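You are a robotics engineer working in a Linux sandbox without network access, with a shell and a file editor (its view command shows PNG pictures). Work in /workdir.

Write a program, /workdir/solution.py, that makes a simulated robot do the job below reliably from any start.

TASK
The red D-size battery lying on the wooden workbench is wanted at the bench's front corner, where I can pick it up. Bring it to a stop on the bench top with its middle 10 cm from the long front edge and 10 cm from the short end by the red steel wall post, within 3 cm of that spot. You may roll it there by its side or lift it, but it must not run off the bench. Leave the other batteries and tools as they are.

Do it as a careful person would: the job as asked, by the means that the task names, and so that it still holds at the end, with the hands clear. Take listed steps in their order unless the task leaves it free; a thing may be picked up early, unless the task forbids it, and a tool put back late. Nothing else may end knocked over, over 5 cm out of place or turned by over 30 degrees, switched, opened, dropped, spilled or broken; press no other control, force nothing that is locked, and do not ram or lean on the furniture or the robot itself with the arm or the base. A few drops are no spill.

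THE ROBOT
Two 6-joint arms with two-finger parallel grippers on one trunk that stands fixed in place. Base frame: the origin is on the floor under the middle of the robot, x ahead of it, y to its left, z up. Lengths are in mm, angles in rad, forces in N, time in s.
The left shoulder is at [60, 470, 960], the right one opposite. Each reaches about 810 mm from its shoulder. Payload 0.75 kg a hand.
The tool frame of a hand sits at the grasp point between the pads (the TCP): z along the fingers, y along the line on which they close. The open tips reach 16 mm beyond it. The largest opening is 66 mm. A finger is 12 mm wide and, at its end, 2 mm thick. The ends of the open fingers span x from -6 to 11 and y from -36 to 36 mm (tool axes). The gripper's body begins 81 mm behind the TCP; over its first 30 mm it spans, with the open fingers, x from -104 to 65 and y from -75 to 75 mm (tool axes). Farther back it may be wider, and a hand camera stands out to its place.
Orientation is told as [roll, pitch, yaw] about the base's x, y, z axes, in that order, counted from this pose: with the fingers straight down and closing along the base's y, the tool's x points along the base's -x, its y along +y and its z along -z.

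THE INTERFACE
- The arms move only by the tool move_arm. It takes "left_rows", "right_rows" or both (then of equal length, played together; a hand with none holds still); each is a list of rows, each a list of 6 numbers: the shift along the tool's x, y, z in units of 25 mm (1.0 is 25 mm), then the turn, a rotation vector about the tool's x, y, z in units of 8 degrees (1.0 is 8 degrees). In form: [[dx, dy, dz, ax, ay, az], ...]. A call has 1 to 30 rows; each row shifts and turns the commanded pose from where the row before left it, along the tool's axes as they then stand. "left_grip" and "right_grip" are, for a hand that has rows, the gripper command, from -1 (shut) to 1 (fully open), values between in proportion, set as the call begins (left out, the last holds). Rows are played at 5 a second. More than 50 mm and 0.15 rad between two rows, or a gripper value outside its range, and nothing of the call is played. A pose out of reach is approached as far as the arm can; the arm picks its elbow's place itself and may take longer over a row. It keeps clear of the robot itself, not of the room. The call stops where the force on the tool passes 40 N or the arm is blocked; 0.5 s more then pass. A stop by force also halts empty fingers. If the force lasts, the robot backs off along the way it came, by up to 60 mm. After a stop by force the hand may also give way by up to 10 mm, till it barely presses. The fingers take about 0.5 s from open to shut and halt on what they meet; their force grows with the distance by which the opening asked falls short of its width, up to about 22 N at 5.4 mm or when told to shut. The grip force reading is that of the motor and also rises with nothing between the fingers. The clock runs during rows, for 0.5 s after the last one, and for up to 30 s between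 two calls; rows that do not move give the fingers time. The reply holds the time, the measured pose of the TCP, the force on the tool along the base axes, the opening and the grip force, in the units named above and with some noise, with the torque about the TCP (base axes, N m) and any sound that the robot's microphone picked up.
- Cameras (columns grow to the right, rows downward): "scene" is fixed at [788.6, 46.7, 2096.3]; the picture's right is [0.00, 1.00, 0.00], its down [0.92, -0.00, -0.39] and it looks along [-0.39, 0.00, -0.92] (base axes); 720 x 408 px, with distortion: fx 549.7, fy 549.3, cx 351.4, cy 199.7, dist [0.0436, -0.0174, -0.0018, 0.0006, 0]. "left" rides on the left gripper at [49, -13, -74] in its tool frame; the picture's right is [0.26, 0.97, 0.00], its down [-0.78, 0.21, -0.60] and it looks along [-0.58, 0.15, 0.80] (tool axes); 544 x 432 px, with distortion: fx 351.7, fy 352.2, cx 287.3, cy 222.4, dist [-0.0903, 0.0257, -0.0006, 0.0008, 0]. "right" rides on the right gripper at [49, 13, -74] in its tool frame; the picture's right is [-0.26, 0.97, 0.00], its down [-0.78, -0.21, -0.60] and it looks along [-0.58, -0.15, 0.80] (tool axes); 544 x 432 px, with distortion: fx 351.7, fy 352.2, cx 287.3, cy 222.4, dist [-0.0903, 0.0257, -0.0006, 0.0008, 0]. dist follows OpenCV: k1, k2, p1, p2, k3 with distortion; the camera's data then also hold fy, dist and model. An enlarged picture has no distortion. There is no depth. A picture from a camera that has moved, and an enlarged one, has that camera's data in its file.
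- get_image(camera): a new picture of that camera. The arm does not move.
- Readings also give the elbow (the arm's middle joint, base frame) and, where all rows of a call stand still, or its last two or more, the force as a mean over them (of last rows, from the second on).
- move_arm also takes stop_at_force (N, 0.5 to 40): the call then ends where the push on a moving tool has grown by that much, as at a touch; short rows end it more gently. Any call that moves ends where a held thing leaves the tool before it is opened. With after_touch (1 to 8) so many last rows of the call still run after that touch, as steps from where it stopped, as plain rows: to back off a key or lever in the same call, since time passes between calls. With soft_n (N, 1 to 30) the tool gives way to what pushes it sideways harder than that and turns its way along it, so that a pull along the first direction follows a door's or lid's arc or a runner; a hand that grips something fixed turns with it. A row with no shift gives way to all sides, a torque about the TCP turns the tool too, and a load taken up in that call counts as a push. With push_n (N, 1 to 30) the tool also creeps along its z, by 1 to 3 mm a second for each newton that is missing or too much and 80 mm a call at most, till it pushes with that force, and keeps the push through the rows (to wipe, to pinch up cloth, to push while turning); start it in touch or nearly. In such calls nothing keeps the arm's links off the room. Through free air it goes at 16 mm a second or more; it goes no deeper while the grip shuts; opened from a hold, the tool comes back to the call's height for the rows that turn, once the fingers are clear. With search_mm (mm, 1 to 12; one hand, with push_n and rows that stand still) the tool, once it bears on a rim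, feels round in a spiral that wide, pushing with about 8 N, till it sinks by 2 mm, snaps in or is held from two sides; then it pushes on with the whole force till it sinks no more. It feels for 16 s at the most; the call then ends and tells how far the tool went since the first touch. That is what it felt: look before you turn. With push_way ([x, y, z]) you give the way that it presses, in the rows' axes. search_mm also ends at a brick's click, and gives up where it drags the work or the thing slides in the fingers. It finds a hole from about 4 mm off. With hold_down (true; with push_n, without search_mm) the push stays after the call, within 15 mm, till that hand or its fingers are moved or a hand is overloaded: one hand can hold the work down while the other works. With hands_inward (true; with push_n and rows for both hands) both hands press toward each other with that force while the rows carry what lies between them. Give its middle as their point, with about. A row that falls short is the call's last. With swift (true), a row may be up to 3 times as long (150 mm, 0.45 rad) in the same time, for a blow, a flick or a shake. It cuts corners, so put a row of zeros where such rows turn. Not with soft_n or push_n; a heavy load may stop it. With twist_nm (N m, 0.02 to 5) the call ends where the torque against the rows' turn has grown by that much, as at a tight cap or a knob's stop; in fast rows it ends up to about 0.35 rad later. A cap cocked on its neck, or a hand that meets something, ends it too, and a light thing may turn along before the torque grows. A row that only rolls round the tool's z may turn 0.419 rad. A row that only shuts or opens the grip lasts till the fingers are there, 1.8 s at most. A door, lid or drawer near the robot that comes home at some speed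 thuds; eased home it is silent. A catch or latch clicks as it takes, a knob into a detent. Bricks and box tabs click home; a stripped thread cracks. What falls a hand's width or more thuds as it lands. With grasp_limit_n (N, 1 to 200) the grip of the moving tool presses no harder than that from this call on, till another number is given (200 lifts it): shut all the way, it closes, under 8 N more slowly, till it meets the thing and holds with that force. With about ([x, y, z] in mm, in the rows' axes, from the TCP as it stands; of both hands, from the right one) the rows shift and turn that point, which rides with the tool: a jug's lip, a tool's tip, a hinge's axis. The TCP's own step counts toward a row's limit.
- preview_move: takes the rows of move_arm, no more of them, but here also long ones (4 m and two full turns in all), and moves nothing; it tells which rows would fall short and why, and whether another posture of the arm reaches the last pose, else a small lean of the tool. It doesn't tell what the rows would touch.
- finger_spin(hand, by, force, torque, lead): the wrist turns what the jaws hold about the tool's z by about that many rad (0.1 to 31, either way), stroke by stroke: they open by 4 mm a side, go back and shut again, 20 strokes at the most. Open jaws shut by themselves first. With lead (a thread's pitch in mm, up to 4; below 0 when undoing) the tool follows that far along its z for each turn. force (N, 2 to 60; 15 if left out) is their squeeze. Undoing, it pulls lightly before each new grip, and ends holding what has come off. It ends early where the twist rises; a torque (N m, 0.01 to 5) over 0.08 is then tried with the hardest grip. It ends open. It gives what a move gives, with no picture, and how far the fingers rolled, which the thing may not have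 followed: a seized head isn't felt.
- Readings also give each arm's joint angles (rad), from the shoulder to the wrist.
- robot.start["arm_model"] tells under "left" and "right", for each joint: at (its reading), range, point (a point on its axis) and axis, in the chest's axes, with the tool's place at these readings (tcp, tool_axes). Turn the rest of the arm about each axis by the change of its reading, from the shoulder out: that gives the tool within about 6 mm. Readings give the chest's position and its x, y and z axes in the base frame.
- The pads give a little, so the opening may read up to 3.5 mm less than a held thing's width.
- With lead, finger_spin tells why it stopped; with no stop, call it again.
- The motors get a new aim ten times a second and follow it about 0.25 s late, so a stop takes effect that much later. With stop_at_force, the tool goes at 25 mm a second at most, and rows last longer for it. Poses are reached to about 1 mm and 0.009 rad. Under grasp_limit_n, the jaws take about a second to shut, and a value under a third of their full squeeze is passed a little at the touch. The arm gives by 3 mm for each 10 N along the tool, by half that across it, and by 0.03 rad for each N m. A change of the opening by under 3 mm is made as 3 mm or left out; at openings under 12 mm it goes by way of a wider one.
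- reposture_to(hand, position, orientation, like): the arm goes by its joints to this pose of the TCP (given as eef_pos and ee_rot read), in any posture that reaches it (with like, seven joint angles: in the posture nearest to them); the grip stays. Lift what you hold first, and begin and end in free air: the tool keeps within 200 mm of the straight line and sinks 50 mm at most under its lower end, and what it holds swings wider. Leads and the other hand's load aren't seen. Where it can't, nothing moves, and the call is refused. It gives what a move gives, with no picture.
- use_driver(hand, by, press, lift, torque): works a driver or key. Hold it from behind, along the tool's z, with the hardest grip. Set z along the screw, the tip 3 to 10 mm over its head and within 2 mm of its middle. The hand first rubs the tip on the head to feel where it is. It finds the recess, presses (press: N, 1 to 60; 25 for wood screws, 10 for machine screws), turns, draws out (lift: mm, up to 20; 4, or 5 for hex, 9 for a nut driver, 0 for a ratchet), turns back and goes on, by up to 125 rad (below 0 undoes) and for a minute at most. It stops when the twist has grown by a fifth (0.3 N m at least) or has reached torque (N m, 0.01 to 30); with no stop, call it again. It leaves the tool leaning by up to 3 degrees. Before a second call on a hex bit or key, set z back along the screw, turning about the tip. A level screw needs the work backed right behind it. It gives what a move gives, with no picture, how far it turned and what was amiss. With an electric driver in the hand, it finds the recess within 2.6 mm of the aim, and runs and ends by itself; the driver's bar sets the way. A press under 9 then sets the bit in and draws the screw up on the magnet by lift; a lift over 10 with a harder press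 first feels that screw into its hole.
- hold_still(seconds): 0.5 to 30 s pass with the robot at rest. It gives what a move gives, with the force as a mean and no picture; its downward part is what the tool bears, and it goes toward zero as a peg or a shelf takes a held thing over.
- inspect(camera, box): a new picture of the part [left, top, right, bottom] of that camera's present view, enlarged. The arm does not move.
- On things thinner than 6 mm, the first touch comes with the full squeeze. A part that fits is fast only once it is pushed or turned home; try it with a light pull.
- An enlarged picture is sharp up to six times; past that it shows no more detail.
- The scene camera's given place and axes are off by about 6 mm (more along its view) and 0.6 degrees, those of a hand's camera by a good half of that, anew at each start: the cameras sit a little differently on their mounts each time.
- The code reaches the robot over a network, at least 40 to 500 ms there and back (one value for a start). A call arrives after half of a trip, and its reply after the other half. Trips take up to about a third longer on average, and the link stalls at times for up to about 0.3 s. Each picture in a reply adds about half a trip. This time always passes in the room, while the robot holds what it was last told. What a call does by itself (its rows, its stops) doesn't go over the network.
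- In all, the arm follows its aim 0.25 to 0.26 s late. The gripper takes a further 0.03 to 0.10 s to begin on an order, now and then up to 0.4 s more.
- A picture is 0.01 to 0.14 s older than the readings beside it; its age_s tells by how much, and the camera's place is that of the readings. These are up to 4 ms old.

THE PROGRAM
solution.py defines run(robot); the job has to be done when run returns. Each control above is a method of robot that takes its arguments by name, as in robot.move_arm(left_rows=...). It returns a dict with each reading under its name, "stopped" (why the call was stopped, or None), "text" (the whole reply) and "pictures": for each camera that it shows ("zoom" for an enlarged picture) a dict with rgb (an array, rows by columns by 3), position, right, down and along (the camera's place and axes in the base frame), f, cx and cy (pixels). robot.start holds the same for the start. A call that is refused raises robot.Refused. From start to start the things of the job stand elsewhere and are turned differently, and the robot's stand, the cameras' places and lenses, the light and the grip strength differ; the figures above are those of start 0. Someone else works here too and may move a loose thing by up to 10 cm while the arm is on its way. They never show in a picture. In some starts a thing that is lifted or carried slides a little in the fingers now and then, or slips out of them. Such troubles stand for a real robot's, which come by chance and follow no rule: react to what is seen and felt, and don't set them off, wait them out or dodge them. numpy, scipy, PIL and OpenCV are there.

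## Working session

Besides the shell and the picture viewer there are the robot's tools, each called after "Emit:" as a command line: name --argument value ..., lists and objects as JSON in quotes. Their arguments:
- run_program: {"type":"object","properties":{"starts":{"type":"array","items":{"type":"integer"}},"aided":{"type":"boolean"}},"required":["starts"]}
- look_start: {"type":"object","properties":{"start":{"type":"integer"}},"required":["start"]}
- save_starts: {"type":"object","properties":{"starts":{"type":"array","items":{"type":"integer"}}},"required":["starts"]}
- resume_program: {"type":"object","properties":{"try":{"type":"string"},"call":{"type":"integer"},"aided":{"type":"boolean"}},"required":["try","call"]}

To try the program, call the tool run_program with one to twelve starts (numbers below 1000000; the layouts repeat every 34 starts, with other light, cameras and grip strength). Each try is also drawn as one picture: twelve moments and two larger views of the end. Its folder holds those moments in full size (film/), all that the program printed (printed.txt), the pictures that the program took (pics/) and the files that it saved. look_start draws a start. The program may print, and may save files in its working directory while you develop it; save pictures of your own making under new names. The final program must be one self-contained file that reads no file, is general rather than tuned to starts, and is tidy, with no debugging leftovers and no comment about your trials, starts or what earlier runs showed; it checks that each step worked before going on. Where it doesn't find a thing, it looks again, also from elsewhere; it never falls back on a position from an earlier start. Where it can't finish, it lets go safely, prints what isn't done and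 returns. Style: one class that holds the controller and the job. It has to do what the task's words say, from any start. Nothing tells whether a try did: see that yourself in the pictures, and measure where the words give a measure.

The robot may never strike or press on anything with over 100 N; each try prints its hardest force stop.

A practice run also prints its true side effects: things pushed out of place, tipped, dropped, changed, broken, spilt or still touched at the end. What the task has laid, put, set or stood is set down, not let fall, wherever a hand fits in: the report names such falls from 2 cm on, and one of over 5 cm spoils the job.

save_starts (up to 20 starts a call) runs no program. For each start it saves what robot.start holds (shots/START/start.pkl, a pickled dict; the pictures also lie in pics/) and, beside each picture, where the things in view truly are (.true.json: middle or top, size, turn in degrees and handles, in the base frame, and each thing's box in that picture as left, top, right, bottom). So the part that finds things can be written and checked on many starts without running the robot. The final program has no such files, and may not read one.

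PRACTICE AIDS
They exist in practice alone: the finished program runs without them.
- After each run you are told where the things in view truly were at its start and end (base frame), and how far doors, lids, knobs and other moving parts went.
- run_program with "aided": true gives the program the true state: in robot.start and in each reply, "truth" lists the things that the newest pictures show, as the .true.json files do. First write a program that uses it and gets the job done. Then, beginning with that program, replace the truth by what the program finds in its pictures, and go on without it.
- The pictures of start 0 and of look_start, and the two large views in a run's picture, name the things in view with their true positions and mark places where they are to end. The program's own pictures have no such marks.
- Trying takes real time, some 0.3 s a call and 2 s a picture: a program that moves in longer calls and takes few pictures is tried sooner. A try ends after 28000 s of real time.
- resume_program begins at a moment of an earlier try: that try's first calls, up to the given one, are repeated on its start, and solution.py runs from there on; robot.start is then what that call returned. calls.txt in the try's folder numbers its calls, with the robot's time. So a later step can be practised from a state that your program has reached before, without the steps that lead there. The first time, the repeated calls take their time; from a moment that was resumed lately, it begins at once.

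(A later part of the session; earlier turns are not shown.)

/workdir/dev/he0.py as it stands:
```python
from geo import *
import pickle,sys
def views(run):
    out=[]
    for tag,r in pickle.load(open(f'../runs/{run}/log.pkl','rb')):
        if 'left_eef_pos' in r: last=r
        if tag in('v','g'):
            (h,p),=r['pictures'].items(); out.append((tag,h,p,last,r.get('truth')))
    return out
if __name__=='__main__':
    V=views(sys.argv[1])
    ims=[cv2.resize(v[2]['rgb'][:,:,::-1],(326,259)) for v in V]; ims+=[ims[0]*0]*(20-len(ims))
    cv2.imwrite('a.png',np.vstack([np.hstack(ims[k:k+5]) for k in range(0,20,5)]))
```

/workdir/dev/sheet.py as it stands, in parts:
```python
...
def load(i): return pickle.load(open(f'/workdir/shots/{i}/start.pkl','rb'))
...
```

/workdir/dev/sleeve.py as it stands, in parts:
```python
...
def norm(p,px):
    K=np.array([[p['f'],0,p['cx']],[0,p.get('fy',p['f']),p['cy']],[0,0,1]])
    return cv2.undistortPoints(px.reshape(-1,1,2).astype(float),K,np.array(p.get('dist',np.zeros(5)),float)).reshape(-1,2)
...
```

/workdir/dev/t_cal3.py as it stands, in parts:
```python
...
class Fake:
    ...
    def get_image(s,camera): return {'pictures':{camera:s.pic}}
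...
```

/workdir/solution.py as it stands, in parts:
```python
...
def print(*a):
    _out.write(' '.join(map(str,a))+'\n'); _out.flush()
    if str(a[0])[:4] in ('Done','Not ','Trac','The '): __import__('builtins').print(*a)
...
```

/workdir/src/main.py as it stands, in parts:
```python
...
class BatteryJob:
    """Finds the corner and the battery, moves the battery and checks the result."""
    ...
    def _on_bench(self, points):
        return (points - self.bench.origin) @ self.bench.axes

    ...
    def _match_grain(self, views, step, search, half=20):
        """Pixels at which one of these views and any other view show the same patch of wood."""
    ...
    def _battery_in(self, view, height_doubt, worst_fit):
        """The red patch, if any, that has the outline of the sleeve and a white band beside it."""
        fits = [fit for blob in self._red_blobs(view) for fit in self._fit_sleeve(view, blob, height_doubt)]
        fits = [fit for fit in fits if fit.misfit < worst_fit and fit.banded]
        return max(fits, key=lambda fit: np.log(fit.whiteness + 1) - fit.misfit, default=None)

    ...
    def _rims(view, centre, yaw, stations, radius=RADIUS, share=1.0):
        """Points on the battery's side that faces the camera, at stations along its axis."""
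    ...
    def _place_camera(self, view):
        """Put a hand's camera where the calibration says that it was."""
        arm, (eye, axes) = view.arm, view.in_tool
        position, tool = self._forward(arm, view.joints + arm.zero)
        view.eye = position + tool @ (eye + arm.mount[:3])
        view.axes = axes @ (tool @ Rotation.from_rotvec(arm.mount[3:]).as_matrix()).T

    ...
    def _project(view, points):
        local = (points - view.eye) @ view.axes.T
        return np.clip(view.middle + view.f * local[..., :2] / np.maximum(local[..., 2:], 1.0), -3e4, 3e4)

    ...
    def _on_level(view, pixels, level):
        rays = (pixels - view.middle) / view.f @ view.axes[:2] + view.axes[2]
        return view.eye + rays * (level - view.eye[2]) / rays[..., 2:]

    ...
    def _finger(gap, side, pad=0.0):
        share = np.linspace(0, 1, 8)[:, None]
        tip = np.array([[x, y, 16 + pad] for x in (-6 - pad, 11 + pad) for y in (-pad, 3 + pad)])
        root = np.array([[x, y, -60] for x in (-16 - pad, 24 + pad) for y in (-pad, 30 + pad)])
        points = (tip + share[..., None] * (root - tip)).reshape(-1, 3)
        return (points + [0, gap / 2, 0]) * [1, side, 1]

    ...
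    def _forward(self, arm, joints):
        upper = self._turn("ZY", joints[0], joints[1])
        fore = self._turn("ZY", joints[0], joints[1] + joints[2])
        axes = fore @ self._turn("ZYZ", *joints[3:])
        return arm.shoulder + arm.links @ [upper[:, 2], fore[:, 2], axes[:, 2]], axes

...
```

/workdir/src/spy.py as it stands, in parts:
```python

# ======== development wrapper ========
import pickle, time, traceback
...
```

```bash
cd /workdir && cat runs/008_start5/trace.txt; echo; cat runs/008_start0/trace.txt
```

```text
[  5    14s cpu 0.2] _battery_in scene [478.  -54.5 942.9] uv [105.9 198.8  22.9] yaw 230 fit 0.18 white 323 truth (array([478., -56., 946.]), -130.0)
[  5    14s cpu 0.5] _find_bench [ 262.3 -119.   926.4] -45.0 {'scene': array([0.2, 0.1], dtype=float32)}
[ 25    70s cpu 0.5] _match_grain 573 across 0
[ 25    70s cpu 1.5] _fit_hand right True zero [ 0.   0.   0.  -0.2  0.4 -1. ] mount [ 1.8 -0.9 -0.8] [0.  0.3 0. ] shoulder [0. 0. 0.] level 930.0
[ 25    70s cpu 2.1] _measure_corner [ 264.4 -123.3  930. ] -44.75 shift [ 2.1 -4.2  3.6] goal [ 405.8 -122.6  930. ]
[ 25    70s cpu 0.6] _plan right cost 3 gap 66.0 tilt 10 roll 0 skew 0 grip [480.2 -58.8 951.7] q [44.1 56.1 30.4  1.  83.5 -5.7] place [100.  100.   21.7] via [103.9 148.9  37.7]
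[ 28    80s cpu 0.3] _battery_in right [477.9 -57.1 946.8] uv [105.1 197.3  16.8] yaw 230 fit 0.27 white 337 truth (array([478., -56., 946.]), -130.0)
[ 28    80s cpu 0.6] _plan right cost 3 gap 66.0 tilt 10 roll 0 skew 0 grip [477.9 -57.1 951.7] q [44.3 56.  30.7  0.9 83.4 -5.4] place [100.  100.   21.7] via [102.5 148.6  37.7]
[ 31    85s cpu 0.0] _glide True to h=72 err [0.5 0.2 1.1] 0.3 gap 65.9
[ 32    85s cpu 0.1] _battery_in right [478.2 -57.2 947.3] uv [105.4 197.4  17.3] yaw 230 fit 0.24 white 313 truth (array([478., -56., 946.]), -130.0)
[ 32    85s cpu 0.6] _plan right cost -2 gap 66.0 tilt 10 roll 0 skew 0 grip [478.2 -57.2 951.7] q [44.3 56.  30.6  0.9 83.4 -5.4] place [100.  100.   21.7] via [102.7 148.7  37.7]
[ 32    85s cpu 0.0] _set_gap 66 -> 65.9
[ 33    87s cpu 0.0] _glide True to h=64 err [-0.3 -0.2 -1.4] 0.3 gap 65.9
[ 35    90s cpu 0.0] _glide True to h=30 err [-0.4  0.7  0.9] 0.2 gap 65.9
[ 40    96s cpu 0.0] _glide True to h=22 err [-0.4  0.  -3.9] 0.2 gap 65.9
[ 41    98s cpu 0.0] _set_gap 0 -> 30.0
[ 43   100s cpu 0.0] _glide True to h=38 err [0.  0.1 0.9] 0.2 gap 30.0
[ 45   103s cpu 0.0] _glide True to h=38 err [0.  0.9 1.2] 0.6 gap 30.0
[ 46   105s cpu 0.0] _glide True to h=38 err [-1.7  0.2 -0.4] 0.3 gap 30.0
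[ 47   106s cpu 0.0] _glide True to h=30 err [-0.3 -0.1  1.6] 0.3 gap 30.0
[ 48   108s cpu 0.0] _glide True to h=21 err [-0.5 -0.5  1.3] 0.1 gap 30.0
[ 49   110s cpu 0.0] _set_gap 37 -> 37.1
[ 50   112s cpu 0.0] _set_gap 66 -> 65.9
[ 52   116s cpu 0.0] _glide True to h=72 err [1.2 0.5 1. ] 0.0 gap 65.9
[ 52   116s cpu 0.0] _set_gap 66 -> 65.9
[ 53   116s cpu 0.1] _battery_in right [ 408.6 -128.   947.5] uv [105.8  98.1  17.4] yaw 229 fit 0.23 white 344 truth (array([ 409., -126.,  947.]), -131.0)
[ 55   118s cpu 0.1] _battery_in right [ 408.6 -128.   947.5] uv [105.8  98.1  17.5] yaw 229 fit 0.24 white 341 truth (array([ 409., -126.,  947.]), -131.0)
[ 58   124s cpu 0.1] _battery_in scene [ 411.6 -128.7  946.5] uv [108.4  99.7  16.5] yaw 229 fit 0.17 white 339 truth (array([ 409., -126.,  947.]), -131.0)
Done: the battery rests 6 mm from the spot; the hands are clear.

[  5    14s cpu 0.1] _battery_in scene [576.2 142.1 951.6] uv [ 81.3 362.2  31.6] yaw 272 fit 0.17 white 205 truth (array([568., 152., 946.]), -88.0)
[  5    14s cpu 0.5] _find_bench [269.4 -55.2 935.1] -45.0 {'scene': array([0.2, 0.2], dtype=float32)}
[ 21    63s cpu 0.5] _match_grain 584 across 0
[ 21    63s cpu 1.6] _fit_hand right True zero [0.  0.  0.  2.3 3.3 3.2] mount [-7.4  4.7  9. ] [0.2 0.  0. ] shoulder [0. 0. 0.] level 927.3
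[ 21    63s cpu 2.3] _measure_corner [251.7 -43.9 927.3] -45.0 shift [-17.7  11.3  -7.8] goal [393.1 -43.9 927.3]
[ 21    63s cpu 0.6] _plan left cost 21 gap 66.0 tilt 20 roll 0 skew 0 grip [558.5 153.4 950.1] q [-26.6  56.6  31.6 -17.7  82.4  62.7] place [100.  100.   22.8] via [ 88.7 228.2  38.8]
[ 39   118s cpu 1.4] _match_grain 2306 across 1620
[ 39   118s cpu 4.0] _fit_hand left True zero [ 0.4  0.   0.  -1.7 -0.2 -0.7] mount [-1.9  3.3  4.7] [-0.1 -0.2  0.1] shoulder [-12.9   9.7  -1.5] level 927.3
[ 42   131s cpu 0.5] _battery_in left [554.3 157.5 943.7] uv [ 71.5 356.4  16.4] yaw 273 fit 0.22 white 353 truth (array([568., 152., 946.]), -88.0)
[ 42   131s cpu 0.6] _plan left cost 12 gap 66.0 tilt 30 roll 0 skew 0 grip [554.3 157.5 950.7] q [-23.9  54.7  37.4 -27.6  75.2  67.6] place [100.  100.   23.4] via [ 85.8 228.2  39.4]
[ 48   143s cpu 0.0] _glide True to h=73 err [ 0.3 -0.4  1.1] 0.2 gap 66.0
[ 49   143s cpu 0.4] _battery_in left [553.7 157.3 943.7] uv [ 71.3 355.9  16.3] yaw 272 fit 0.19 white 350 truth (array([568., 152., 946.]), -88.0)
[ 49   143s cpu 0.6] _plan left cost 7 gap 66.0 tilt 30 roll 0 skew 0 grip [553.7 157.3 950.7] q [-23.9  54.8  37.3 -27.6  75.4  68. ] place [100.  100.   23.4] via [ 85.6 227.9  39.4]
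[ 49   143s cpu 0.0] _set_gap 66 -> 66.0
[ 54   151s cpu 0.0] _glide True to h=65 err [-0.7  0.2 -2.7] 0.3 gap 66.0
[ 55   153s cpu 0.0] _glide True to h=31 err [-0.9 -1.   0.7] 0.4 gap 66.0
[ 60   159s cpu 0.0] _glide True to h=23 err [-1.5  0.5 -2.8] 0.2 gap 66.0
[ 61   161s cpu 0.0] _set_gap 0 -> 31.2
[ 63   163s cpu 0.0] _glide True to h=39 err [-0.7  0.7 -0. ] 0.4 gap 31.2
[ 68   172s cpu 0.0] _glide True to h=39 err [-1.5  0.6 -1.6] 0.7 gap 31.2
[ 71   179s cpu 0.0] _glide True to h=39 err [-0.5 -0.7  2. ] 0.0 gap 31.2
[ 72   180s cpu 0.0] _glide True to h=31 err [ 0.8  0.5 -1.6] 0.2 gap 31.2
[ 73   182s cpu 0.0] _glide True to h=22 err [-0.4 -0.1 -2.6] 0.2 gap 31.2
[ 74   183s cpu 0.0] _set_gap 38 -> 38.2
[ 75   185s cpu 0.0] _set_gap 66 -> 66.0
[ 77   189s cpu 0.0] _glide True to h=70 err [-0.1  1.2 -2.7] 0.7 gap 66.0
[ 77   189s cpu 0.0] _set_gap 66 -> 66.0
[ 78   189s cpu 0.4] _battery_in left [388.7 -44.3 943.5] uv [97.1 96.6 16.2] yaw 271 fit 0.26 white 332 truth (array([404., -51., 946.]), -89.0)
[ 80   192s cpu 0.4] _battery_in left [388.7 -44.3 943.6] uv [97.1 96.6 16.2] yaw 271 fit 0.26 white 374 truth (array([404., -51., 946.]), -89.0)
[ 84   203s cpu 0.1] _battery_in scene [393.6 -47.  943.8] uv [102.5  98.2  16.5] yaw 270 fit 0.13 white 235 truth (array([404., -51., 946.]), -89.0)
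Done: the battery rests 4 mm from the spot; the hands are clear.
```

View /workdir/runs/008_start2/film.png

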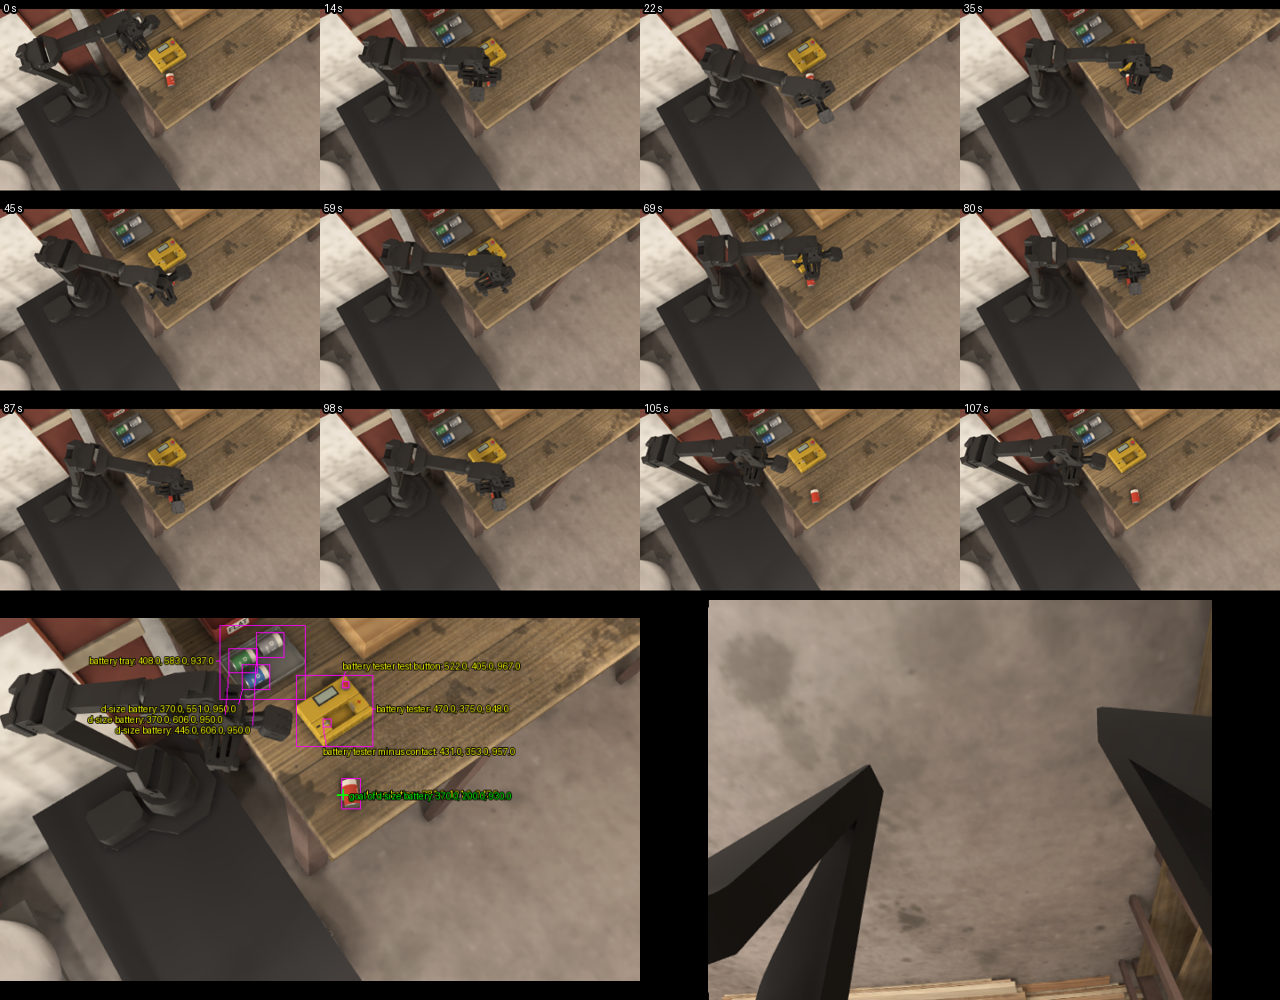

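```bash
cd /workdir && ls runs/008_start2 runs/008_start2/pics | head -80; cat runs/008_start2/calls.txt | cut -c1-220 | sed -n 24,46p; python - <<'P'
import pickle,numpy as np
L=pickle.load(open('runs/008_start2/log.pkl','rb'))
for i in range(26,42):
    n,k,r=L[i]
    tr=[(t['centre'],t['yaw']) for t in r.get('truth',[]) if t['name']=='d-size battery' and t['centre'][1]<400]
    print(i,n,r['t'],r['left_eef_pos'],r['left_force'],r['left_finger_gap'],r['left_gripper_force'],list(r.get('pictures',{})),tr)
P
```

```text
runs/008_start2:
calls.txt
film
film.png
log.pkl
pics
printed.txt
solution.py
trace.txt

runs/008_start2/pics:
000_left.json
000_left.png
000_right.json
000_right.png
000_scene.json
000_scene.png
003_scene.json
003_scene.png
004_zoom.json
004_zoom.png
009_left.json
009_left.png
012_left.json
012_left.png
015_left.json
015_left.png
019_left.json
019_left.png
023_left.json
023_left.png
026_left.json
026_left.png
029_left.json
029_left.png
032_left.json
032_left.png
035_left.json
035_left.png
052_left.json
052_left.png
055_left.json
055_left.png
059_scene.json
059_scene.png
060_zoom.json
060_zoom.png
24 68.6 s get_image
25 74.8 s move_arm
26 74.9 s get_image
27 77.1 s move_arm
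28 79.1 s move_arm
29 80.4 s move_arm
30 82.1 s move_arm
31 83.4 s move_arm
32 85.2 s move_arm
33 86.9 s move_arm
34 88.3 s move_arm
35 90.2 s move_arm
36 91.3 s move_arm
37 92.5 s move_arm
38 93.5 s hold_still
39 96.1 s move_arm
40 96.1 s get_image
41 98.3 s hold_still
42 98.4 s get_image
43 105.1 s move_arm
44 106.5 s move_arm
45 106.5 s get_image
46 106.7 s inspectTraceback (most recent call last):
  File "<stdin>", line 6, in <module>
KeyError: 't'
```

```bash
cd /workdir && python - <<'P'
import pickle,numpy as np,cv2
L=pickle.load(open('runs/008_start2/log.pkl','rb'))
ims=[]
for i in range(24,43):
    n,k,r=L[i]
    tr=[(t['centre'],t['yaw']) for t in r.get('truth',[]) if t['name']=='d-size battery' and t['centre'][1]<400]
    print(i,n,r.get('t'),r.get('left_eef_pos'),r.get('left_force'),r.get('left_finger_gap'),r.get('left_gripper_force'),list(r.get('pictures',{})),tr)
    if 'left' in r.get('pictures',{}): 
        im=r['pictures']['left']['rgb'].copy(); cv2.putText(im,str(i),(10,30),0,1,(255,255,0),2); ims.append(im)
print(len(ims))
ims+= [ims[0]*0]*(-len(ims)%3)
cv2.imwrite('dev/a.png',np.vstack([np.hstack(ims[i:i+3]) for i in range(0,len(ims),3)])[...,::-1])
P
```

```text
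24 get_image None None None None None ['left'] [([409.0, 265.0, 946.0], 63.0)]
25 move_arm 74.8 [411.8, 268.4, 1001.2] [1.7, 0.0, 7.8] 66.1 0.1 [] [([409.0, 265.0, 946.0], 63.0)]
26 get_image None None None None None ['left'] [([409.0, 265.0, 946.0], 63.0)]
27 move_arm 77.1 [410.9, 268.8, 992.3] [-0.5, -1.9, 6.3] 66.1 0.1 [] [([409.0, 265.0, 946.0], 63.0)]
28 move_arm 79.1 [411.5, 270.8, 956.4] [0.4, -1.7, 5.4] 66.1 0.0 [] [([409.0, 265.0, 946.0], 63.0)]
29 move_arm 80.4 [411.7, 270.1, 949.9] [2.4, -0.1, 6.5] 66.1 0.1 [] [([409.0, 265.0, 946.0], 63.0)]
30 move_arm 82.1 [411.4, 269.7, 949.1] [-6.7, 5.5, 1.8] 30.4 33.5 [] [([409.0, 266.0, 946.0], 63.0)]
31 move_arm 83.4 [412.3, 269.8, 965.2] [0.2, -1.5, -10.2] 30.4 33.1 [] [([409.0, 266.0, 963.0], 63.0)]
32 move_arm 85.2 [391.2, 236.1, 967.9] [-4.5, 5.4, 1.0] 30.4 32.5 [] [([388.0, 232.0, 965.0], 63.0)]
33 move_arm 86.9 [372.3, 202.3, 964.3] [-11.6, 9.6, -5.2] 30.4 32.6 [] [([368.0, 198.0, 962.0], 63.0)]
34 move_arm 88.3 [371.4, 203.2, 956.6] [1.8, -0.6, 5.6] 30.4 32.5 [] [([367.0, 199.0, 954.0], 63.0)]
35 move_arm 90.2 [372.4, 201.7, 948.7] [-4.3, 4.2, -3.0] 30.4 33.0 [] [([368.0, 198.0, 947.0], 63.0)]
36 move_arm 91.3 [372.4, 202.1, 948.7] [-4.8, 4.4, -2.1] 37.8 0.7 [] [([370.0, 197.0, 946.0], 63.0)]
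37 move_arm 92.5 [371.9, 201.5, 948.7] [-4.6, 2.6, -3.0] 65.8 0.1 [] [([381.0, 191.0, 947.0], 63.0)]
38 hold_still 93.5 [371.9, 201.5, 948.7] [-4.0, 3.5, -3.4] 65.8 0.1 [] [([381.0, 191.0, 947.0], 63.0)]
39 move_arm 96.1 [373.1, 201.9, 997.1] [-0.3, -0.8, -8.8] 65.8 0.0 [] [([381.0, 191.0, 947.0], 63.0)]
40 get_image None None None None None ['left'] [([381.0, 191.0, 947.0], 63.0)]
41 hold_still 98.3 [373.1, 201.9, 997.2] [0.4, -0.7, -8.2] 65.8 0.0 [] [([381.0, 191.0, 947.0], 63.0)]
42 get_image None None None None None ['left'] [([381.0, 191.0, 947.0], 63.0)]
4
```

View /workdir/dev/a.png

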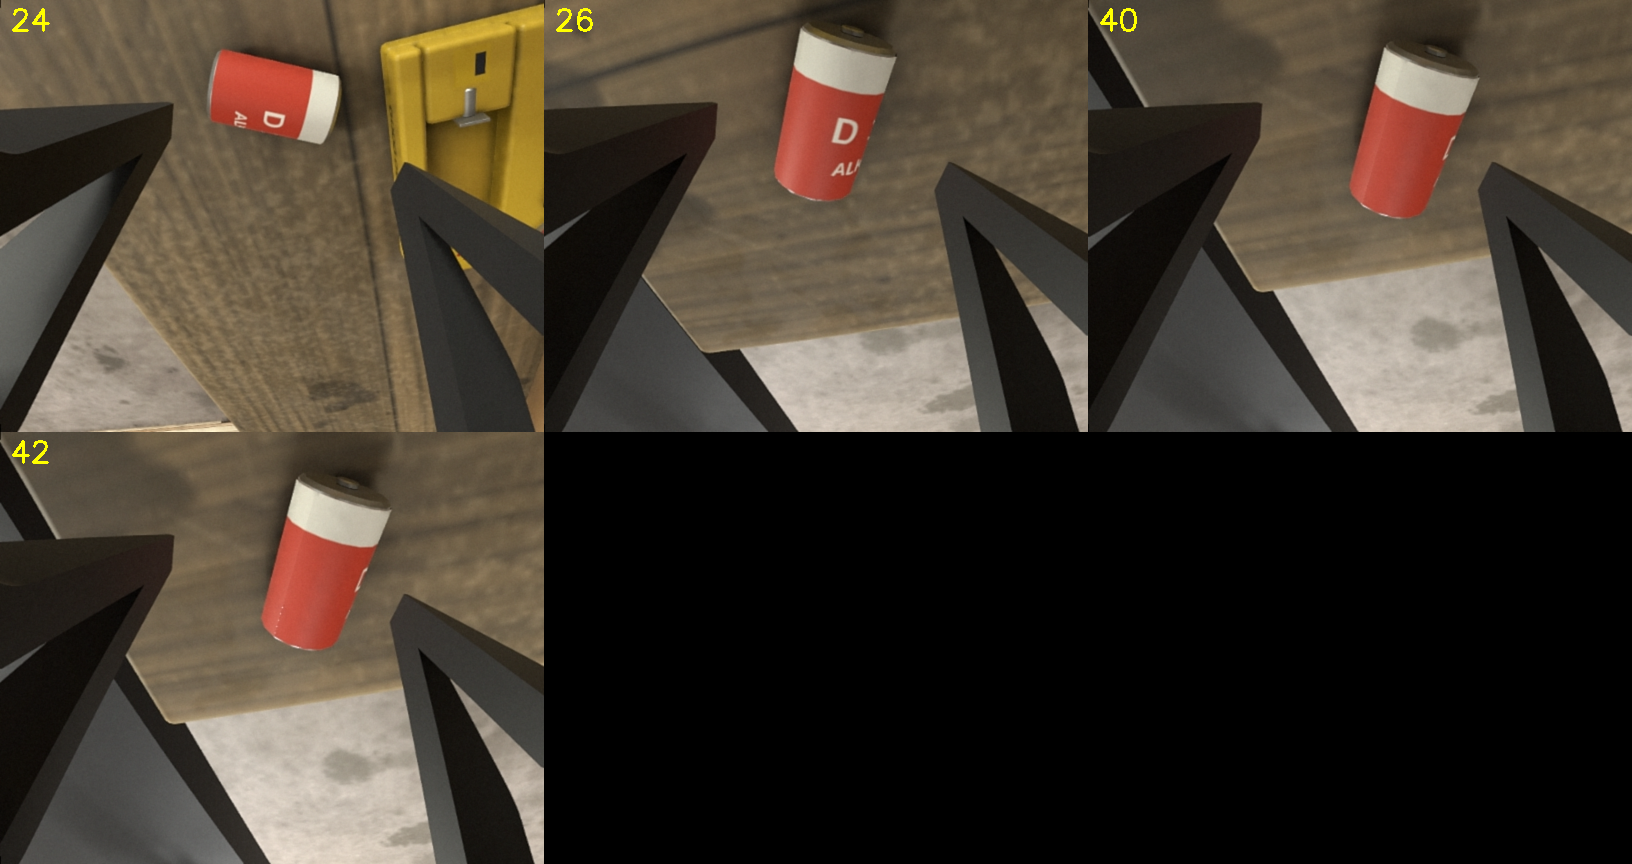

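```bash
cd /workdir && cat > solution.py <<'P'
import numpy as np
def run(robot):
    def show(tag,r):
        b=[t for t in r.get('truth',[]) if t['name']=='d-size battery' and t['centre'][1]<400]
        print(tag,r.get('t'),r.get('left_finger_gap'),r.get('left_eef_pos'),r.get('left_force'),[(t['centre'],t['yaw']) for t in b])
        return b
    b=show('start',robot.start); print(b)
    show('img',robot.get_image(camera='left'))
    for g in (34,37.5,41,44.5,48,52,56,60,66):
        r=robot.move_arm(left_rows=[[0]*6],left_grip=2*g/66-1); show(f'gap {g}',r)
        for i in range(2): show('   ',robot.hold_still(seconds=0.5))
P
```

```text
(no output)
```

Emit:
resume_program --try "008_start2" --call 35 --aided true

```text
start 2: the program ran to its end; ended at 118 s after 28 calls; force stops 0; side effects: none; picture: runs/009_start2/film.png
truly, at the start (base frame, mm): d-size battery middle [409.0, 265.0, 946.0], turned 63.0 degrees; battery tester minus contact middle [431.0, 353.0, 957.0], slid to -0.0 (shut 0.0, open 8.0); battery tester middle [470.0, 375.0, 948.0], turned 0.0 degrees; d-size battery middle [370.0, 551.0, 950.0], turned 0.0 degrees; battery tester test button middle [522.0, 405.0, 967.0], slid to -0.0 (shut 0.0, open 4.0); d-size battery middle [370.0, 606.0, 950.0], turned 0.0 degrees; battery tray middle [408.0, 583.0, 937.0], turned -90.0 degrees; d-size battery middle [445.0, 606.0, 950.0], turned 0.0 degrees; left nail middle [660.0, 520.0, 1001.0], slid to 0.0 (shut 0.0, open 26.0); flat battery tub middle [410.0, 740.0, 955.0], turned -90.0 degrees; nailing block middle [730.0, 520.0, 962.0], turned 0.0 degrees
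truly, at the end (base frame, mm): d-size battery middle [372.0, 196.0, 946.0], turned 63.0 degrees; battery tester minus contact middle [431.0, 353.0, 957.0], slid to -0.0 (shut 0.0, open 8.0); battery tester middle [470.0, 375.0, 948.0], turned 0.0 degrees; battery tester test button middle [522.0, 405.0, 967.0], slid to -0.0 (shut 0.0, open 4.0); d-size battery middle [370.0, 551.0, 950.0], turned 0.0 degrees; battery tray middle [408.0, 583.0, 937.0], turned -90.0 degrees; d-size battery middle [370.0, 606.0, 950.0], turned 0.0 degrees; d-size battery middle [445.0, 606.0, 950.0], turned 0.0 degrees
truly, parts that move: battery tester minus contact slides from 0 (shut) to 8 (open) mm: -0 at the start, -0 to -0 on the way, -0 at the end; battery tester test button slides from 0 (shut) to 4 (open) mm: -0 at the start, -0 to -0 on the way, -0 at the end; left nail slides from 0 (shut) to 26 (open) mm: 0 at the start, 0 to 0 on the way, 0 at the end
e': [61.0, 33.0, 33.0], 'yaw': 63.0, 'tilt': 1, 'foot_top_z': [930.0, 963.0]}]
img None None None None [([368.0, 198.0, 947.0], 63.0)]
gap 34 91.5 33.6 [372.3, 202.3, 948.7] [-4.4, 4.9, -2.6] [([369.0, 198.0, 946.0], 63.0)]
    92.6 33.6 [372.3, 202.3, 948.7] [-4.5, 4.6, -4.0] [([369.0, 198.0, 946.0], 63.0)]
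    93.6 33.6 [372.3, 202.3, 948.7] [-4.5, 5.0, -3.2] [([369.0, 198.0, 946.0], 63.0)]
gap 37.5 94.9 37.4 [371.8, 201.8, 948.7] [-5.0, 3.6, -2.7] [([370.0, 197.0, 946.0], 63.0)]
    95.9 37.4 [371.8, 201.8, 948.7] [-3.4, 4.0, -2.2] [([370.0, 197.0, 946.0], 63.0)]
    97.0 37.4 [371.8, 201.8, 948.7] [-3.9, 4.4, -3.0] [([370.0, 197.0, 946.0], 63.0)]
gap 41 97.7 40.6 [371.9, 202.0, 948.7] [-4.0, 4.9, -3.5] [([372.0, 196.0, 946.0], 63.0)]
    98.8 40.6 [371.9, 202.0, 948.7] [-4.5, 4.3, -2.9] [([372.0, 196.0, 946.0], 63.0)]
    99.8 40.6 [371.9, 202.0, 948.7] [-4.7, 4.5, -2.9] [([372.0, 196.0, 946.0], 63.0)]
gap 44.5 101.0 44.4 [372.5, 202.1, 948.7] [5.9, -4.4, 3.2] [([372.0, 196.0, 946.0], 63.0)]
    102.1 44.4 [372.5, 202.1, 948.7] [5.5, -4.4, 2.3] [([372.0, 196.0, 946.0], 63.0)]
    103.1 44.4 [372.5, 202.1, 948.7] [5.4, -4.7, 2.6] [([372.0, 196.0, 946.0], 63.0)]
gap 48 103.9 47.6 [372.0, 201.5, 948.7] [-5.3, 3.3, -3.1] [([372.0, 196.0, 946.0], 63.0)]
    104.9 47.6 [372.0, 201.5, 948.7] [-4.2, 2.5, -2.4] [([372.0, 196.0, 946.0], 63.0)]
    106.0 47.6 [372.0, 201.5, 948.7] [-3.3, 3.0, -1.6] [([372.0, 196.0, 946.0], 63.0)]
gap 52 106.9 51.4 [372.0, 201.8, 948.7] [-4.7, 4.2, -2.6] [([372.0, 196.0, 946.0], 63.0)]
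    108.0 51.4 [372.0, 201.8, 948.7] [-5.6, 4.7, -3.0] [([372.0, 196.0, 946.0], 63.0)]
    109.0 51.4 [372.0, 201.8, 948.7] [-5.8, 4.7, -2.9] [([372.0, 196.0, 946.0], 63.0)]
gap 56 109.8 55.6 [372.0, 202.0, 948.7] [-4.5, 4.2, -2.7] [([372.0, 196.0, 946.0], 63.0)]
    110.8 55.6 [372.0, 202.0, 948.7] [-5.2, 5.0, -4.3] [([372.0, 196.0, 946.0], 63.0)]
    111.9 55.6 [372.0, 202.0, 948.7] [-5.2, 3.7, -2.9] [([372.0, 196.0, 946.0], 63.0)]
gap 60 112.8 59.5 [372.6, 202.1, 948.7] [5.3, -4.1, 3.1] [([372.0, 196.0, 946.0], 63.0)]
    113.9 59.5 [372.6, 202.1, 948.7] [5.6, -5.7, 2.7] [([372.0, 196.0, 946.0], 63.0)]
    114.9 59.5 [372.6, 202.1, 948.7] [4.6, -5.1, 3.2] [([372.0, 196.0, 946.0], 63.0)]
gap 66 115.9 65.5 [372.1, 201.5, 948.7] [-4.5, 2.9, -2.5] [([372.0, 196.0, 946.0], 63.0)]
    116.9 65.5 [372.1, 201.5, 948.7] [-3.9, 2.8, -2.0] [([372.0, 196.0, 946.0], 63.0)]
    118.0 65.5 [372.1, 201.5, 948.7] [-4.5, 3.6, -2.8] [([372.0, 196.0, 946.0], 63.0)]
```

```bash
cd /workdir && cat dev/t_cal3.py | head -60; python - <<'P'
import pickle,numpy as np
np.set_printoptions(suppress=True,precision=3)
for s in (2,29,30): print(s,pickle.load(open(f'dev/mount_007_start{s}.pkl','rb')))
P
cat > dev/replay.py <<'P'
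"""Replay a logged try through the code that made it, stopping at a call."""
import pickle, sys, types, numpy as np
np.set_printoptions(suppress=True, linewidth=220, precision=2)
class Stop(Exception): pass
class Fake:
    class Refused(Exception): pass
    def __init__(s, log, stop): s.log=log; s.start=log[0][2]; s.i=0; s.stop=stop
    def __getattr__(s,n):
        def f(**kw):
            s.i+=1
            if s.i>s.stop or s.i>=len(s.log): raise Stop
            assert s.log[s.i][0]==n,(s.i,n,s.log[s.i][0])
            return s.log[s.i][2]
        return f
def load(path):
    src=open(path).read().split('# ======== development wrapper')[0]
    m=types.ModuleType('m'); exec(compile(src,path,'exec'),m.__dict__); return m
def replay(run, stop, code=None):
    log=pickle.load(open(f'/workdir/runs/{run}/log.pkl','rb'))
    m=load(code or f'/workdir/runs/{run}/solution.py')
    job=m.BatteryJob(Fake(log,stop))
    try: job.run()
    except Stop: pass
    return job,m,log
P
cat > dev/t_h.py <<'P'
from replay import *
import cv2
J,m,log=replay('008_start2',26)
arm=J.arms[0]; ims=[]
for v in J.close_views:
    im=cv2.resize(v.rgb.astype(np.uint8),None,fx=2,fy=2)
    for hd,col in ((1.0,(0,255,0)),(0.01,(0,128,255))):
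        b=J._battery_in(v,hd,9); print(hd,b.centre,b.misfit)
        for p in J._project(v,J._rims(v,b.centre,b.yaw,m.SLEEVE)): cv2.circle(im,tuple((p*2+.5).round().astype(int)),1,col,-1)
    pos,ax=J._forward(arm,v.joints+arm.zero)
    for s in (-1,1):
        for p in J._project(v,pos+J._finger(66,s)[:4]@ax.T): cv2.circle(im,tuple((p*2+.5).round().astype(int)),2,(255,255,0),-1)
    ims.append(im[:500])
cv2.imwrite('a.png',np.vstack(ims)[...,::-1])
P
cd dev && python t_h.py
```

```text
import sys,pickle,time; sys.path.insert(0,'/workdir/src')
import main
from main import *
from he0 import views
np.set_printoptions(suppress=True,linewidth=200,precision=2)
class Fake:
    Refused=KeyError
    def get_image(s,camera): return {'pictures':{camera:s.pic}}
ims=[]
for run,ks in (('007_start2',(0,1,9,12)),('007_start30',(0,2,7,13)),('007_start29',(0,1,10,13))):
    rb=Fake(); rb.start=pickle.load(open(f'../runs/{run}/log.pkl','rb'))[0][1]
    job=BatteryJob(rb)
    sv=job._view(rb.start['pictures']['scene']); job.bench=job._rough_corner(sv)
    W=[v for v in views(run) if v[0]=='v']; arm=[a for a in job.arms if a.name==W[0][1]][0]
    V=[]
    for v in W: rb.pic=v[2]; job.state=v[3]; V.append(job._hand_view(arm))
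    job._fit_hand(arm,V,30.)
    T=[t for t in rb.start['truth'] if t['name']=='d-size battery'][0]; a=np.radians(T['yaw'])
    row=[]
    for k,v in enumerate(V):
        line=f'{run} {k:2d}'
        for s1 in (12,13,14,15):
            main.SLEEVE=(-29,s1); f=job._battery_in(v,1.0,3); line+=f' {f.misfit:.2f}' if f else ' -'
        main.SLEEVE=(-29,13); t=time.time(); f=job._battery_in(v,1.0,3)
        if not f: continue
        e=f.centre-T['centre']; e[2]=f.centre[2]-job.bench.origin[2]-16.5
        print(line,np.array([e[0]*np.cos(a)+e[1]*np.sin(a),e[1]*np.cos(a)-e[0]*np.sin(a),e[2]]),round((np.degrees(f.yaw-a)+180)%360-180,1),f.band.round(),round(time.time()-t,2))
        if k not in ks: continue
        c=job._project(v,f.centre); K=3
        M=np.array([[K,0,200-K*c[0]],[0,K,200-K*c[1]]]); im=cv2.warpAffine(v.rgb,M,(400,400))[...,::-1].astype('u1').copy()
        tr=lambda P:(np.c_[P,np.ones(len(P))]@M.T).astype('i4')
        for s in (-29,13,20,29): cv2.polylines(im,[tr(job._project(v,job._rims(v,f.centre,f.yaw,(s,))))],False,(0,255,0),1)
        row.append(im)
    ims.append(np.hstack(row))
cv2.imwrite('a.png',np.vstack(ims))
2 [  1.108   8.822   1.618   0.013  -0.013   0.019 925.04 ]
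29 [  2.646  -2.344   4.948  -0.009   0.024  -0.03  930.16 ]
30 [  1.075   0.288   9.636  -0.006   0.008  -0.016 928.643]
1.0 [408.61 257.82 951.23] 0.492601588086262
0.01 [409.78 256.96 945.39] 0.8841001811810174
1.0 [409.93 258.88 951.15] 0.4340747450332449
0.01 [409.2  256.83 945.39] 0.9544892516950688
```

View /workdir/dev/a.png

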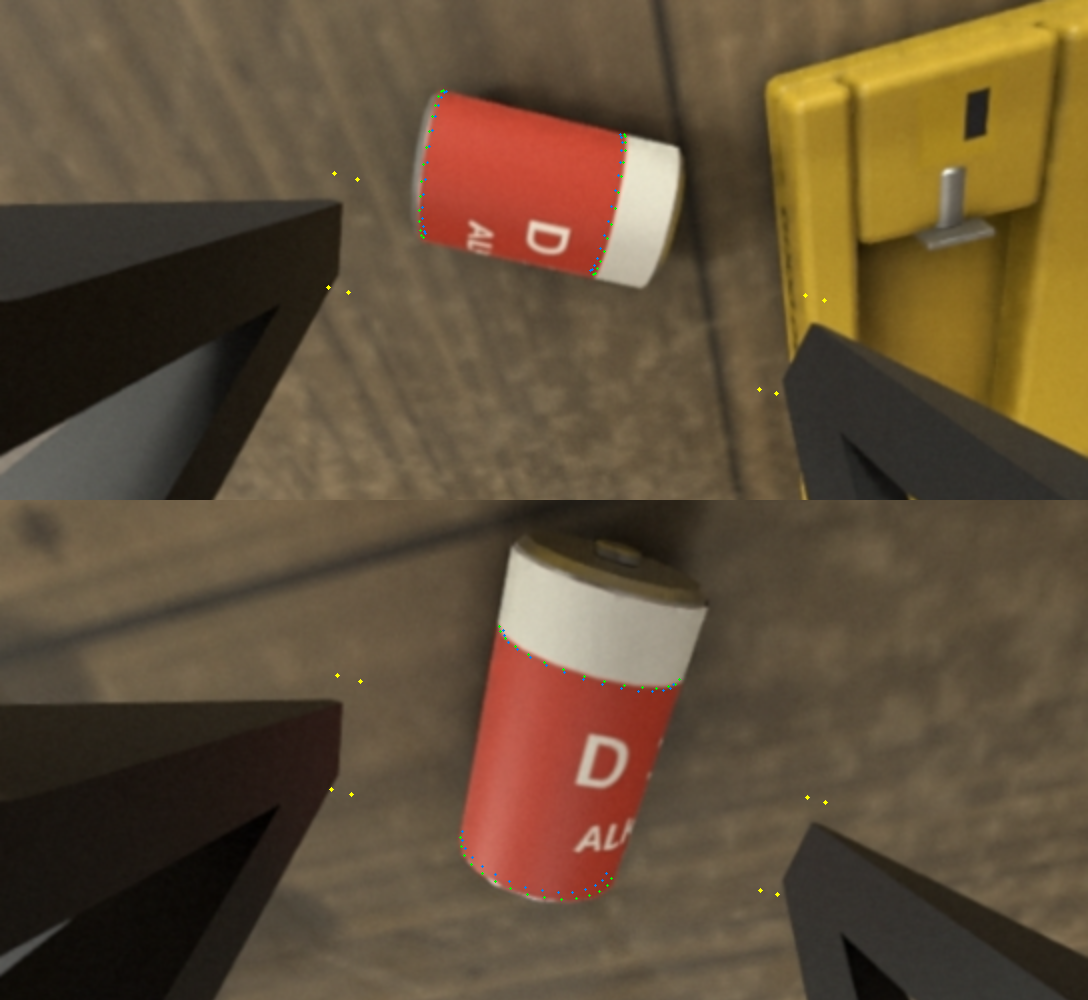

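```bash
cd /workdir/dev && cat > t_h2.py <<'P'
from replay import *
import cv2
from scipy.optimize import least_squares
for run,stop in (('008_start2',23),('008_start5',26),('008_start0',22)):
    J,m,log=replay(run,stop)
    views=J.wood_views; arm=views[0].arm; J.wood_views=[]
    matches=J._match_grain(views,0.8,6)
    for v in views: print('  ',J._on_bench(J._forward(arm,v.joints+arm.zero)[0]),J._on_bench(v.eye),np.degrees(v.joints))
    o=J.bench.origin.copy(); links0=arm.links.copy()
    def mis(x):
        arm.zero=x[:6]; arm.mount=x[6:12]; arm.links=links0+x[14:17]
        for v in views: J._place_camera(v); v.f=f0*(1+x[13])
        return np.concatenate([J._on_level(k.one,k.here,o[2]+x[12])-J._on_level(k.other,k.there,o[2]+x[12]) for k in matches])[:,:2]
    f0=views[0].f
    x0=np.r_[arm.zero,arm.mount,0,0,0,0,0]
    base=np.array([0,0,0,.035,.035,.035,3.5,3.5,3.5,.006,.006,.006,30,0,0,0,0])
    for name,extra in (('base',{}),('sh/el',{1:.02,2:.02}),('f',{13:.02}),('sh/el/f',{1:.02,2:.02,13:.02})):
        d=base.copy()
        for k,val in extra.items(): d[k]=val
        def res(g):
            gaps=mis(g*d)/0.3; s=np.linalg.norm(gaps,axis=1,keepdims=True)+1e-9
            return np.r_[(gaps*np.sqrt(np.log1p(s**2))/s).ravel(),g]
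        r=least_squares(res,np.divide(x0,d,out=np.zeros(len(d)),where=d>0))
        x=r.x*d; sd=np.sqrt(np.diag(np.linalg.inv(r.jac.T@r.jac)))*d
        print(run,name,'cost',round(r.cost),'med',np.median(np.linalg.norm(mis(x),axis=1)).round(3),'zero',np.degrees(x[:6]),'mount',x[6:9],'+-',sd[6:9],np.degrees(x[9:12]),'level',round(o[2]+x[12],1),round(sd[12],1),'f',x[13].round(4))
P
python t_h2.py
```

```text
   [ 98.    91.95 122.49] [138.15 123.84 201.83] [-41.66  21.94  66.75   0.16  91.36 119.63]
   [ 77.8   70.17 118.62] [ 62.52 105.2  204.69] [-52.58  23.55  65.99  14.61  93.22  50.09]
   [ 85.99 136.19 110.03] [ 49.91 205.41 163.14] [-29.84   3.19  95.92 -17.41  64.37  48.79]
   [113.49  79.85 145.11] [ 81.47  97.42 231.71] [-41.55  33.04  46.31  -0.01 108.67   0.33]
   [ 52.77 101.62 105.05] [-21.09 101.64 163.67] [-53.5    3.73  95.23  18.01  65.16 -49.39]
   [123.21 114.85 122.32] [ 99.68 110.2  213.41] [-29.92  24.01  65.76 -15.3   93.05 -48.9 ]
   [ 98.62  91.96 118.5 ] [104.75  48.78 202.03] [ -41.53   22.22   67.12    0.     90.99 -120.14]
008_start2 base cost 224 med 0.31 zero [ 0.    0.    0.   -2.97 -1.23 -1.21] mount [-3.21  1.27 -9.41] +- [0.24 0.31 0.83] [-0.03 -0.33  0.04] level 929.0 0.1 f 0.0
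008_start2 sh/el cost 202 med 0.298 zero [ 0.   -0.01 -0.33 -2.89 -0.95 -1.32] mount [-4.58  1.79 -4.32] +- [0.29 0.3  1.  ] [ 0.04 -0.28 -0.04] level 931.3 0.5 f 0.0
008_start2 f cost 223 med 0.307 zero [ 0.    0.    0.   -2.97 -1.23 -1.2 ] mount [-3.34  1.3  -9.16] +- [0.3  0.31 0.89] [-0.04 -0.34  0.04] level 929.0 0.1 f -0.0016
008_start2 sh/el/f cost 202 med 0.305 zero [ 0.   -0.01 -0.34 -2.89 -0.94 -1.33] mount [-4.42  1.75 -4.54] +- [0.33 0.3  1.02] [ 0.04 -0.27 -0.04] level 931.3 0.5 f 0.0023
   [ 95.8  100.74 110.46] [ 56.17 135.88 184.76] [ 45.7   39.62  41.81   0.04  98.42 119.9 ]
   [127.22  99.88 111.1 ] [ 98.18  84.87 196.5 ] [ 36.07  41.36  40.08  15.11 100.91  53.59]
   [75.08 63.45 96.71] [ 25.48   4.47 145.91] [ 54.79  18.24  79.37 -16.23  65.36  46.  ]
   [ 96.48  94.52 136.62] [ 85.05  40.95 210.04] [ 45.79  37.3   40.57  -0.36 100.01   0.23]
   [118.38  63.69  95.11] [150.81  -6.21 144.31] [ 36.33  18.33  79.52  16.6   65.2  -46.57]
   [ 65.92 100.84 110.8 ] [ 83.52  66.05 193.72] [ 55.21  41.63  39.78 -15.26 100.91 -52.85]
   [ 97.76  97.62 109.86] [147.48 114.47 184.33] [  45.47   39.04   42.89    0.04   98.23 -120.11]
008_start5 base cost 137 med 0.196 zero [ 0.    0.    0.   -0.23  0.37 -1.04] mount [ 1.77 -0.84 -0.88] +- [0.13 0.31 0.38] [0.02 0.28 0.09] level 930.0 0.1 f 0.0
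008_start5 sh/el cost 125 med 0.179 zero [ 0.   -0.07 -0.12 -0.24  0.51 -1.02] mount [ 1.56 -0.89 -0.24] +- [0.14 0.31 0.39] [0.03 0.28 0.1 ] level 931.5 0.4 f 0.0
008_start5 f cost 137 med 0.195 zero [ 0.    0.    0.   -0.23  0.37 -1.04] mount [ 1.82 -0.83 -0.96] +- [0.21 0.31 0.48] [0.02 0.28 0.09] level 930.0 0.1 f 0.0004
008_start5 sh/el/f cost 122 med 0.177 zero [ 0.   -0.06 -0.15 -0.23  0.55 -1.  ] mount [ 2.01 -0.82 -0.95] +- [0.22 0.31 0.48] [0.01 0.28 0.1 ] level 931.6 0.4 f 0.0043
   [113.52  74.77 120.59] [ 87.84 102.12 191.15] [ 49.99  39.51  40.9   -0.12  89.42 120.15]
   [147.59  72.72 124.23] [125.39  58.72 199.17] [39.86 40.58 40.19 16.4  92.33 51.13]
   [ 94.44  53.43 101.61] [ 48.81   9.46 149.58] [ 58.34  28.1   64.29 -15.51  69.95  43.51]
   [118.17  63.77 147.11] [105.43  12.1  205.98] [49.54 35.87 41.86 -0.05 90.18 -0.3 ]
   [136.56  58.39 109.31] [161.45  -1.36 155.05] [ 41.56  27.87  63.96  15.57  70.52 -43.2 ]
   [ 84.77  69.63 116.62] [ 97.59  25.71 181.19] [ 59.61  41.34  39.58 -16.67  91.97 -50.64]
   [116.28  71.25 116.45] [164.22  71.59 179.37] [  49.66   38.99   42.49    0.     89.08 -119.98]
008_start0 base cost 270 med 0.301 zero [0.   0.   0.   2.28 3.33 3.22] mount [-7.5   4.54  9.16] +- [0.14 0.26 0.27] [ 0.19  0.03 -0.02] level 927.4 0.1 f 0.0
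008_start0 sh/el cost 245 med 0.28 zero [ 0.   -0.15 -0.23  2.26  3.53  3.35] mount [-7.77  4.53  9.85] +- [0.15 0.26 0.27] [ 0.22  0.04 -0.02] level 930.4 0.5 f 0.0
008_start0 f cost 267 med 0.306 zero [0.   0.   0.   2.27 3.35 3.14] mount [-7.03  4.65  8.16] +- [0.2  0.26 0.4 ] [ 0.17  0.06 -0.03] level 927.4 0.1 f 0.0053
008_start0 sh/el/f cost 235 med 0.274 zero [ 0.   -0.02 -0.32  2.25  3.65  3.4 ] mount [-6.8   4.74  8.14] +- [0.23 0.26 0.41] [ 0.21  0.06 -0.04] level 930.0 0.5 f 0.0097
```

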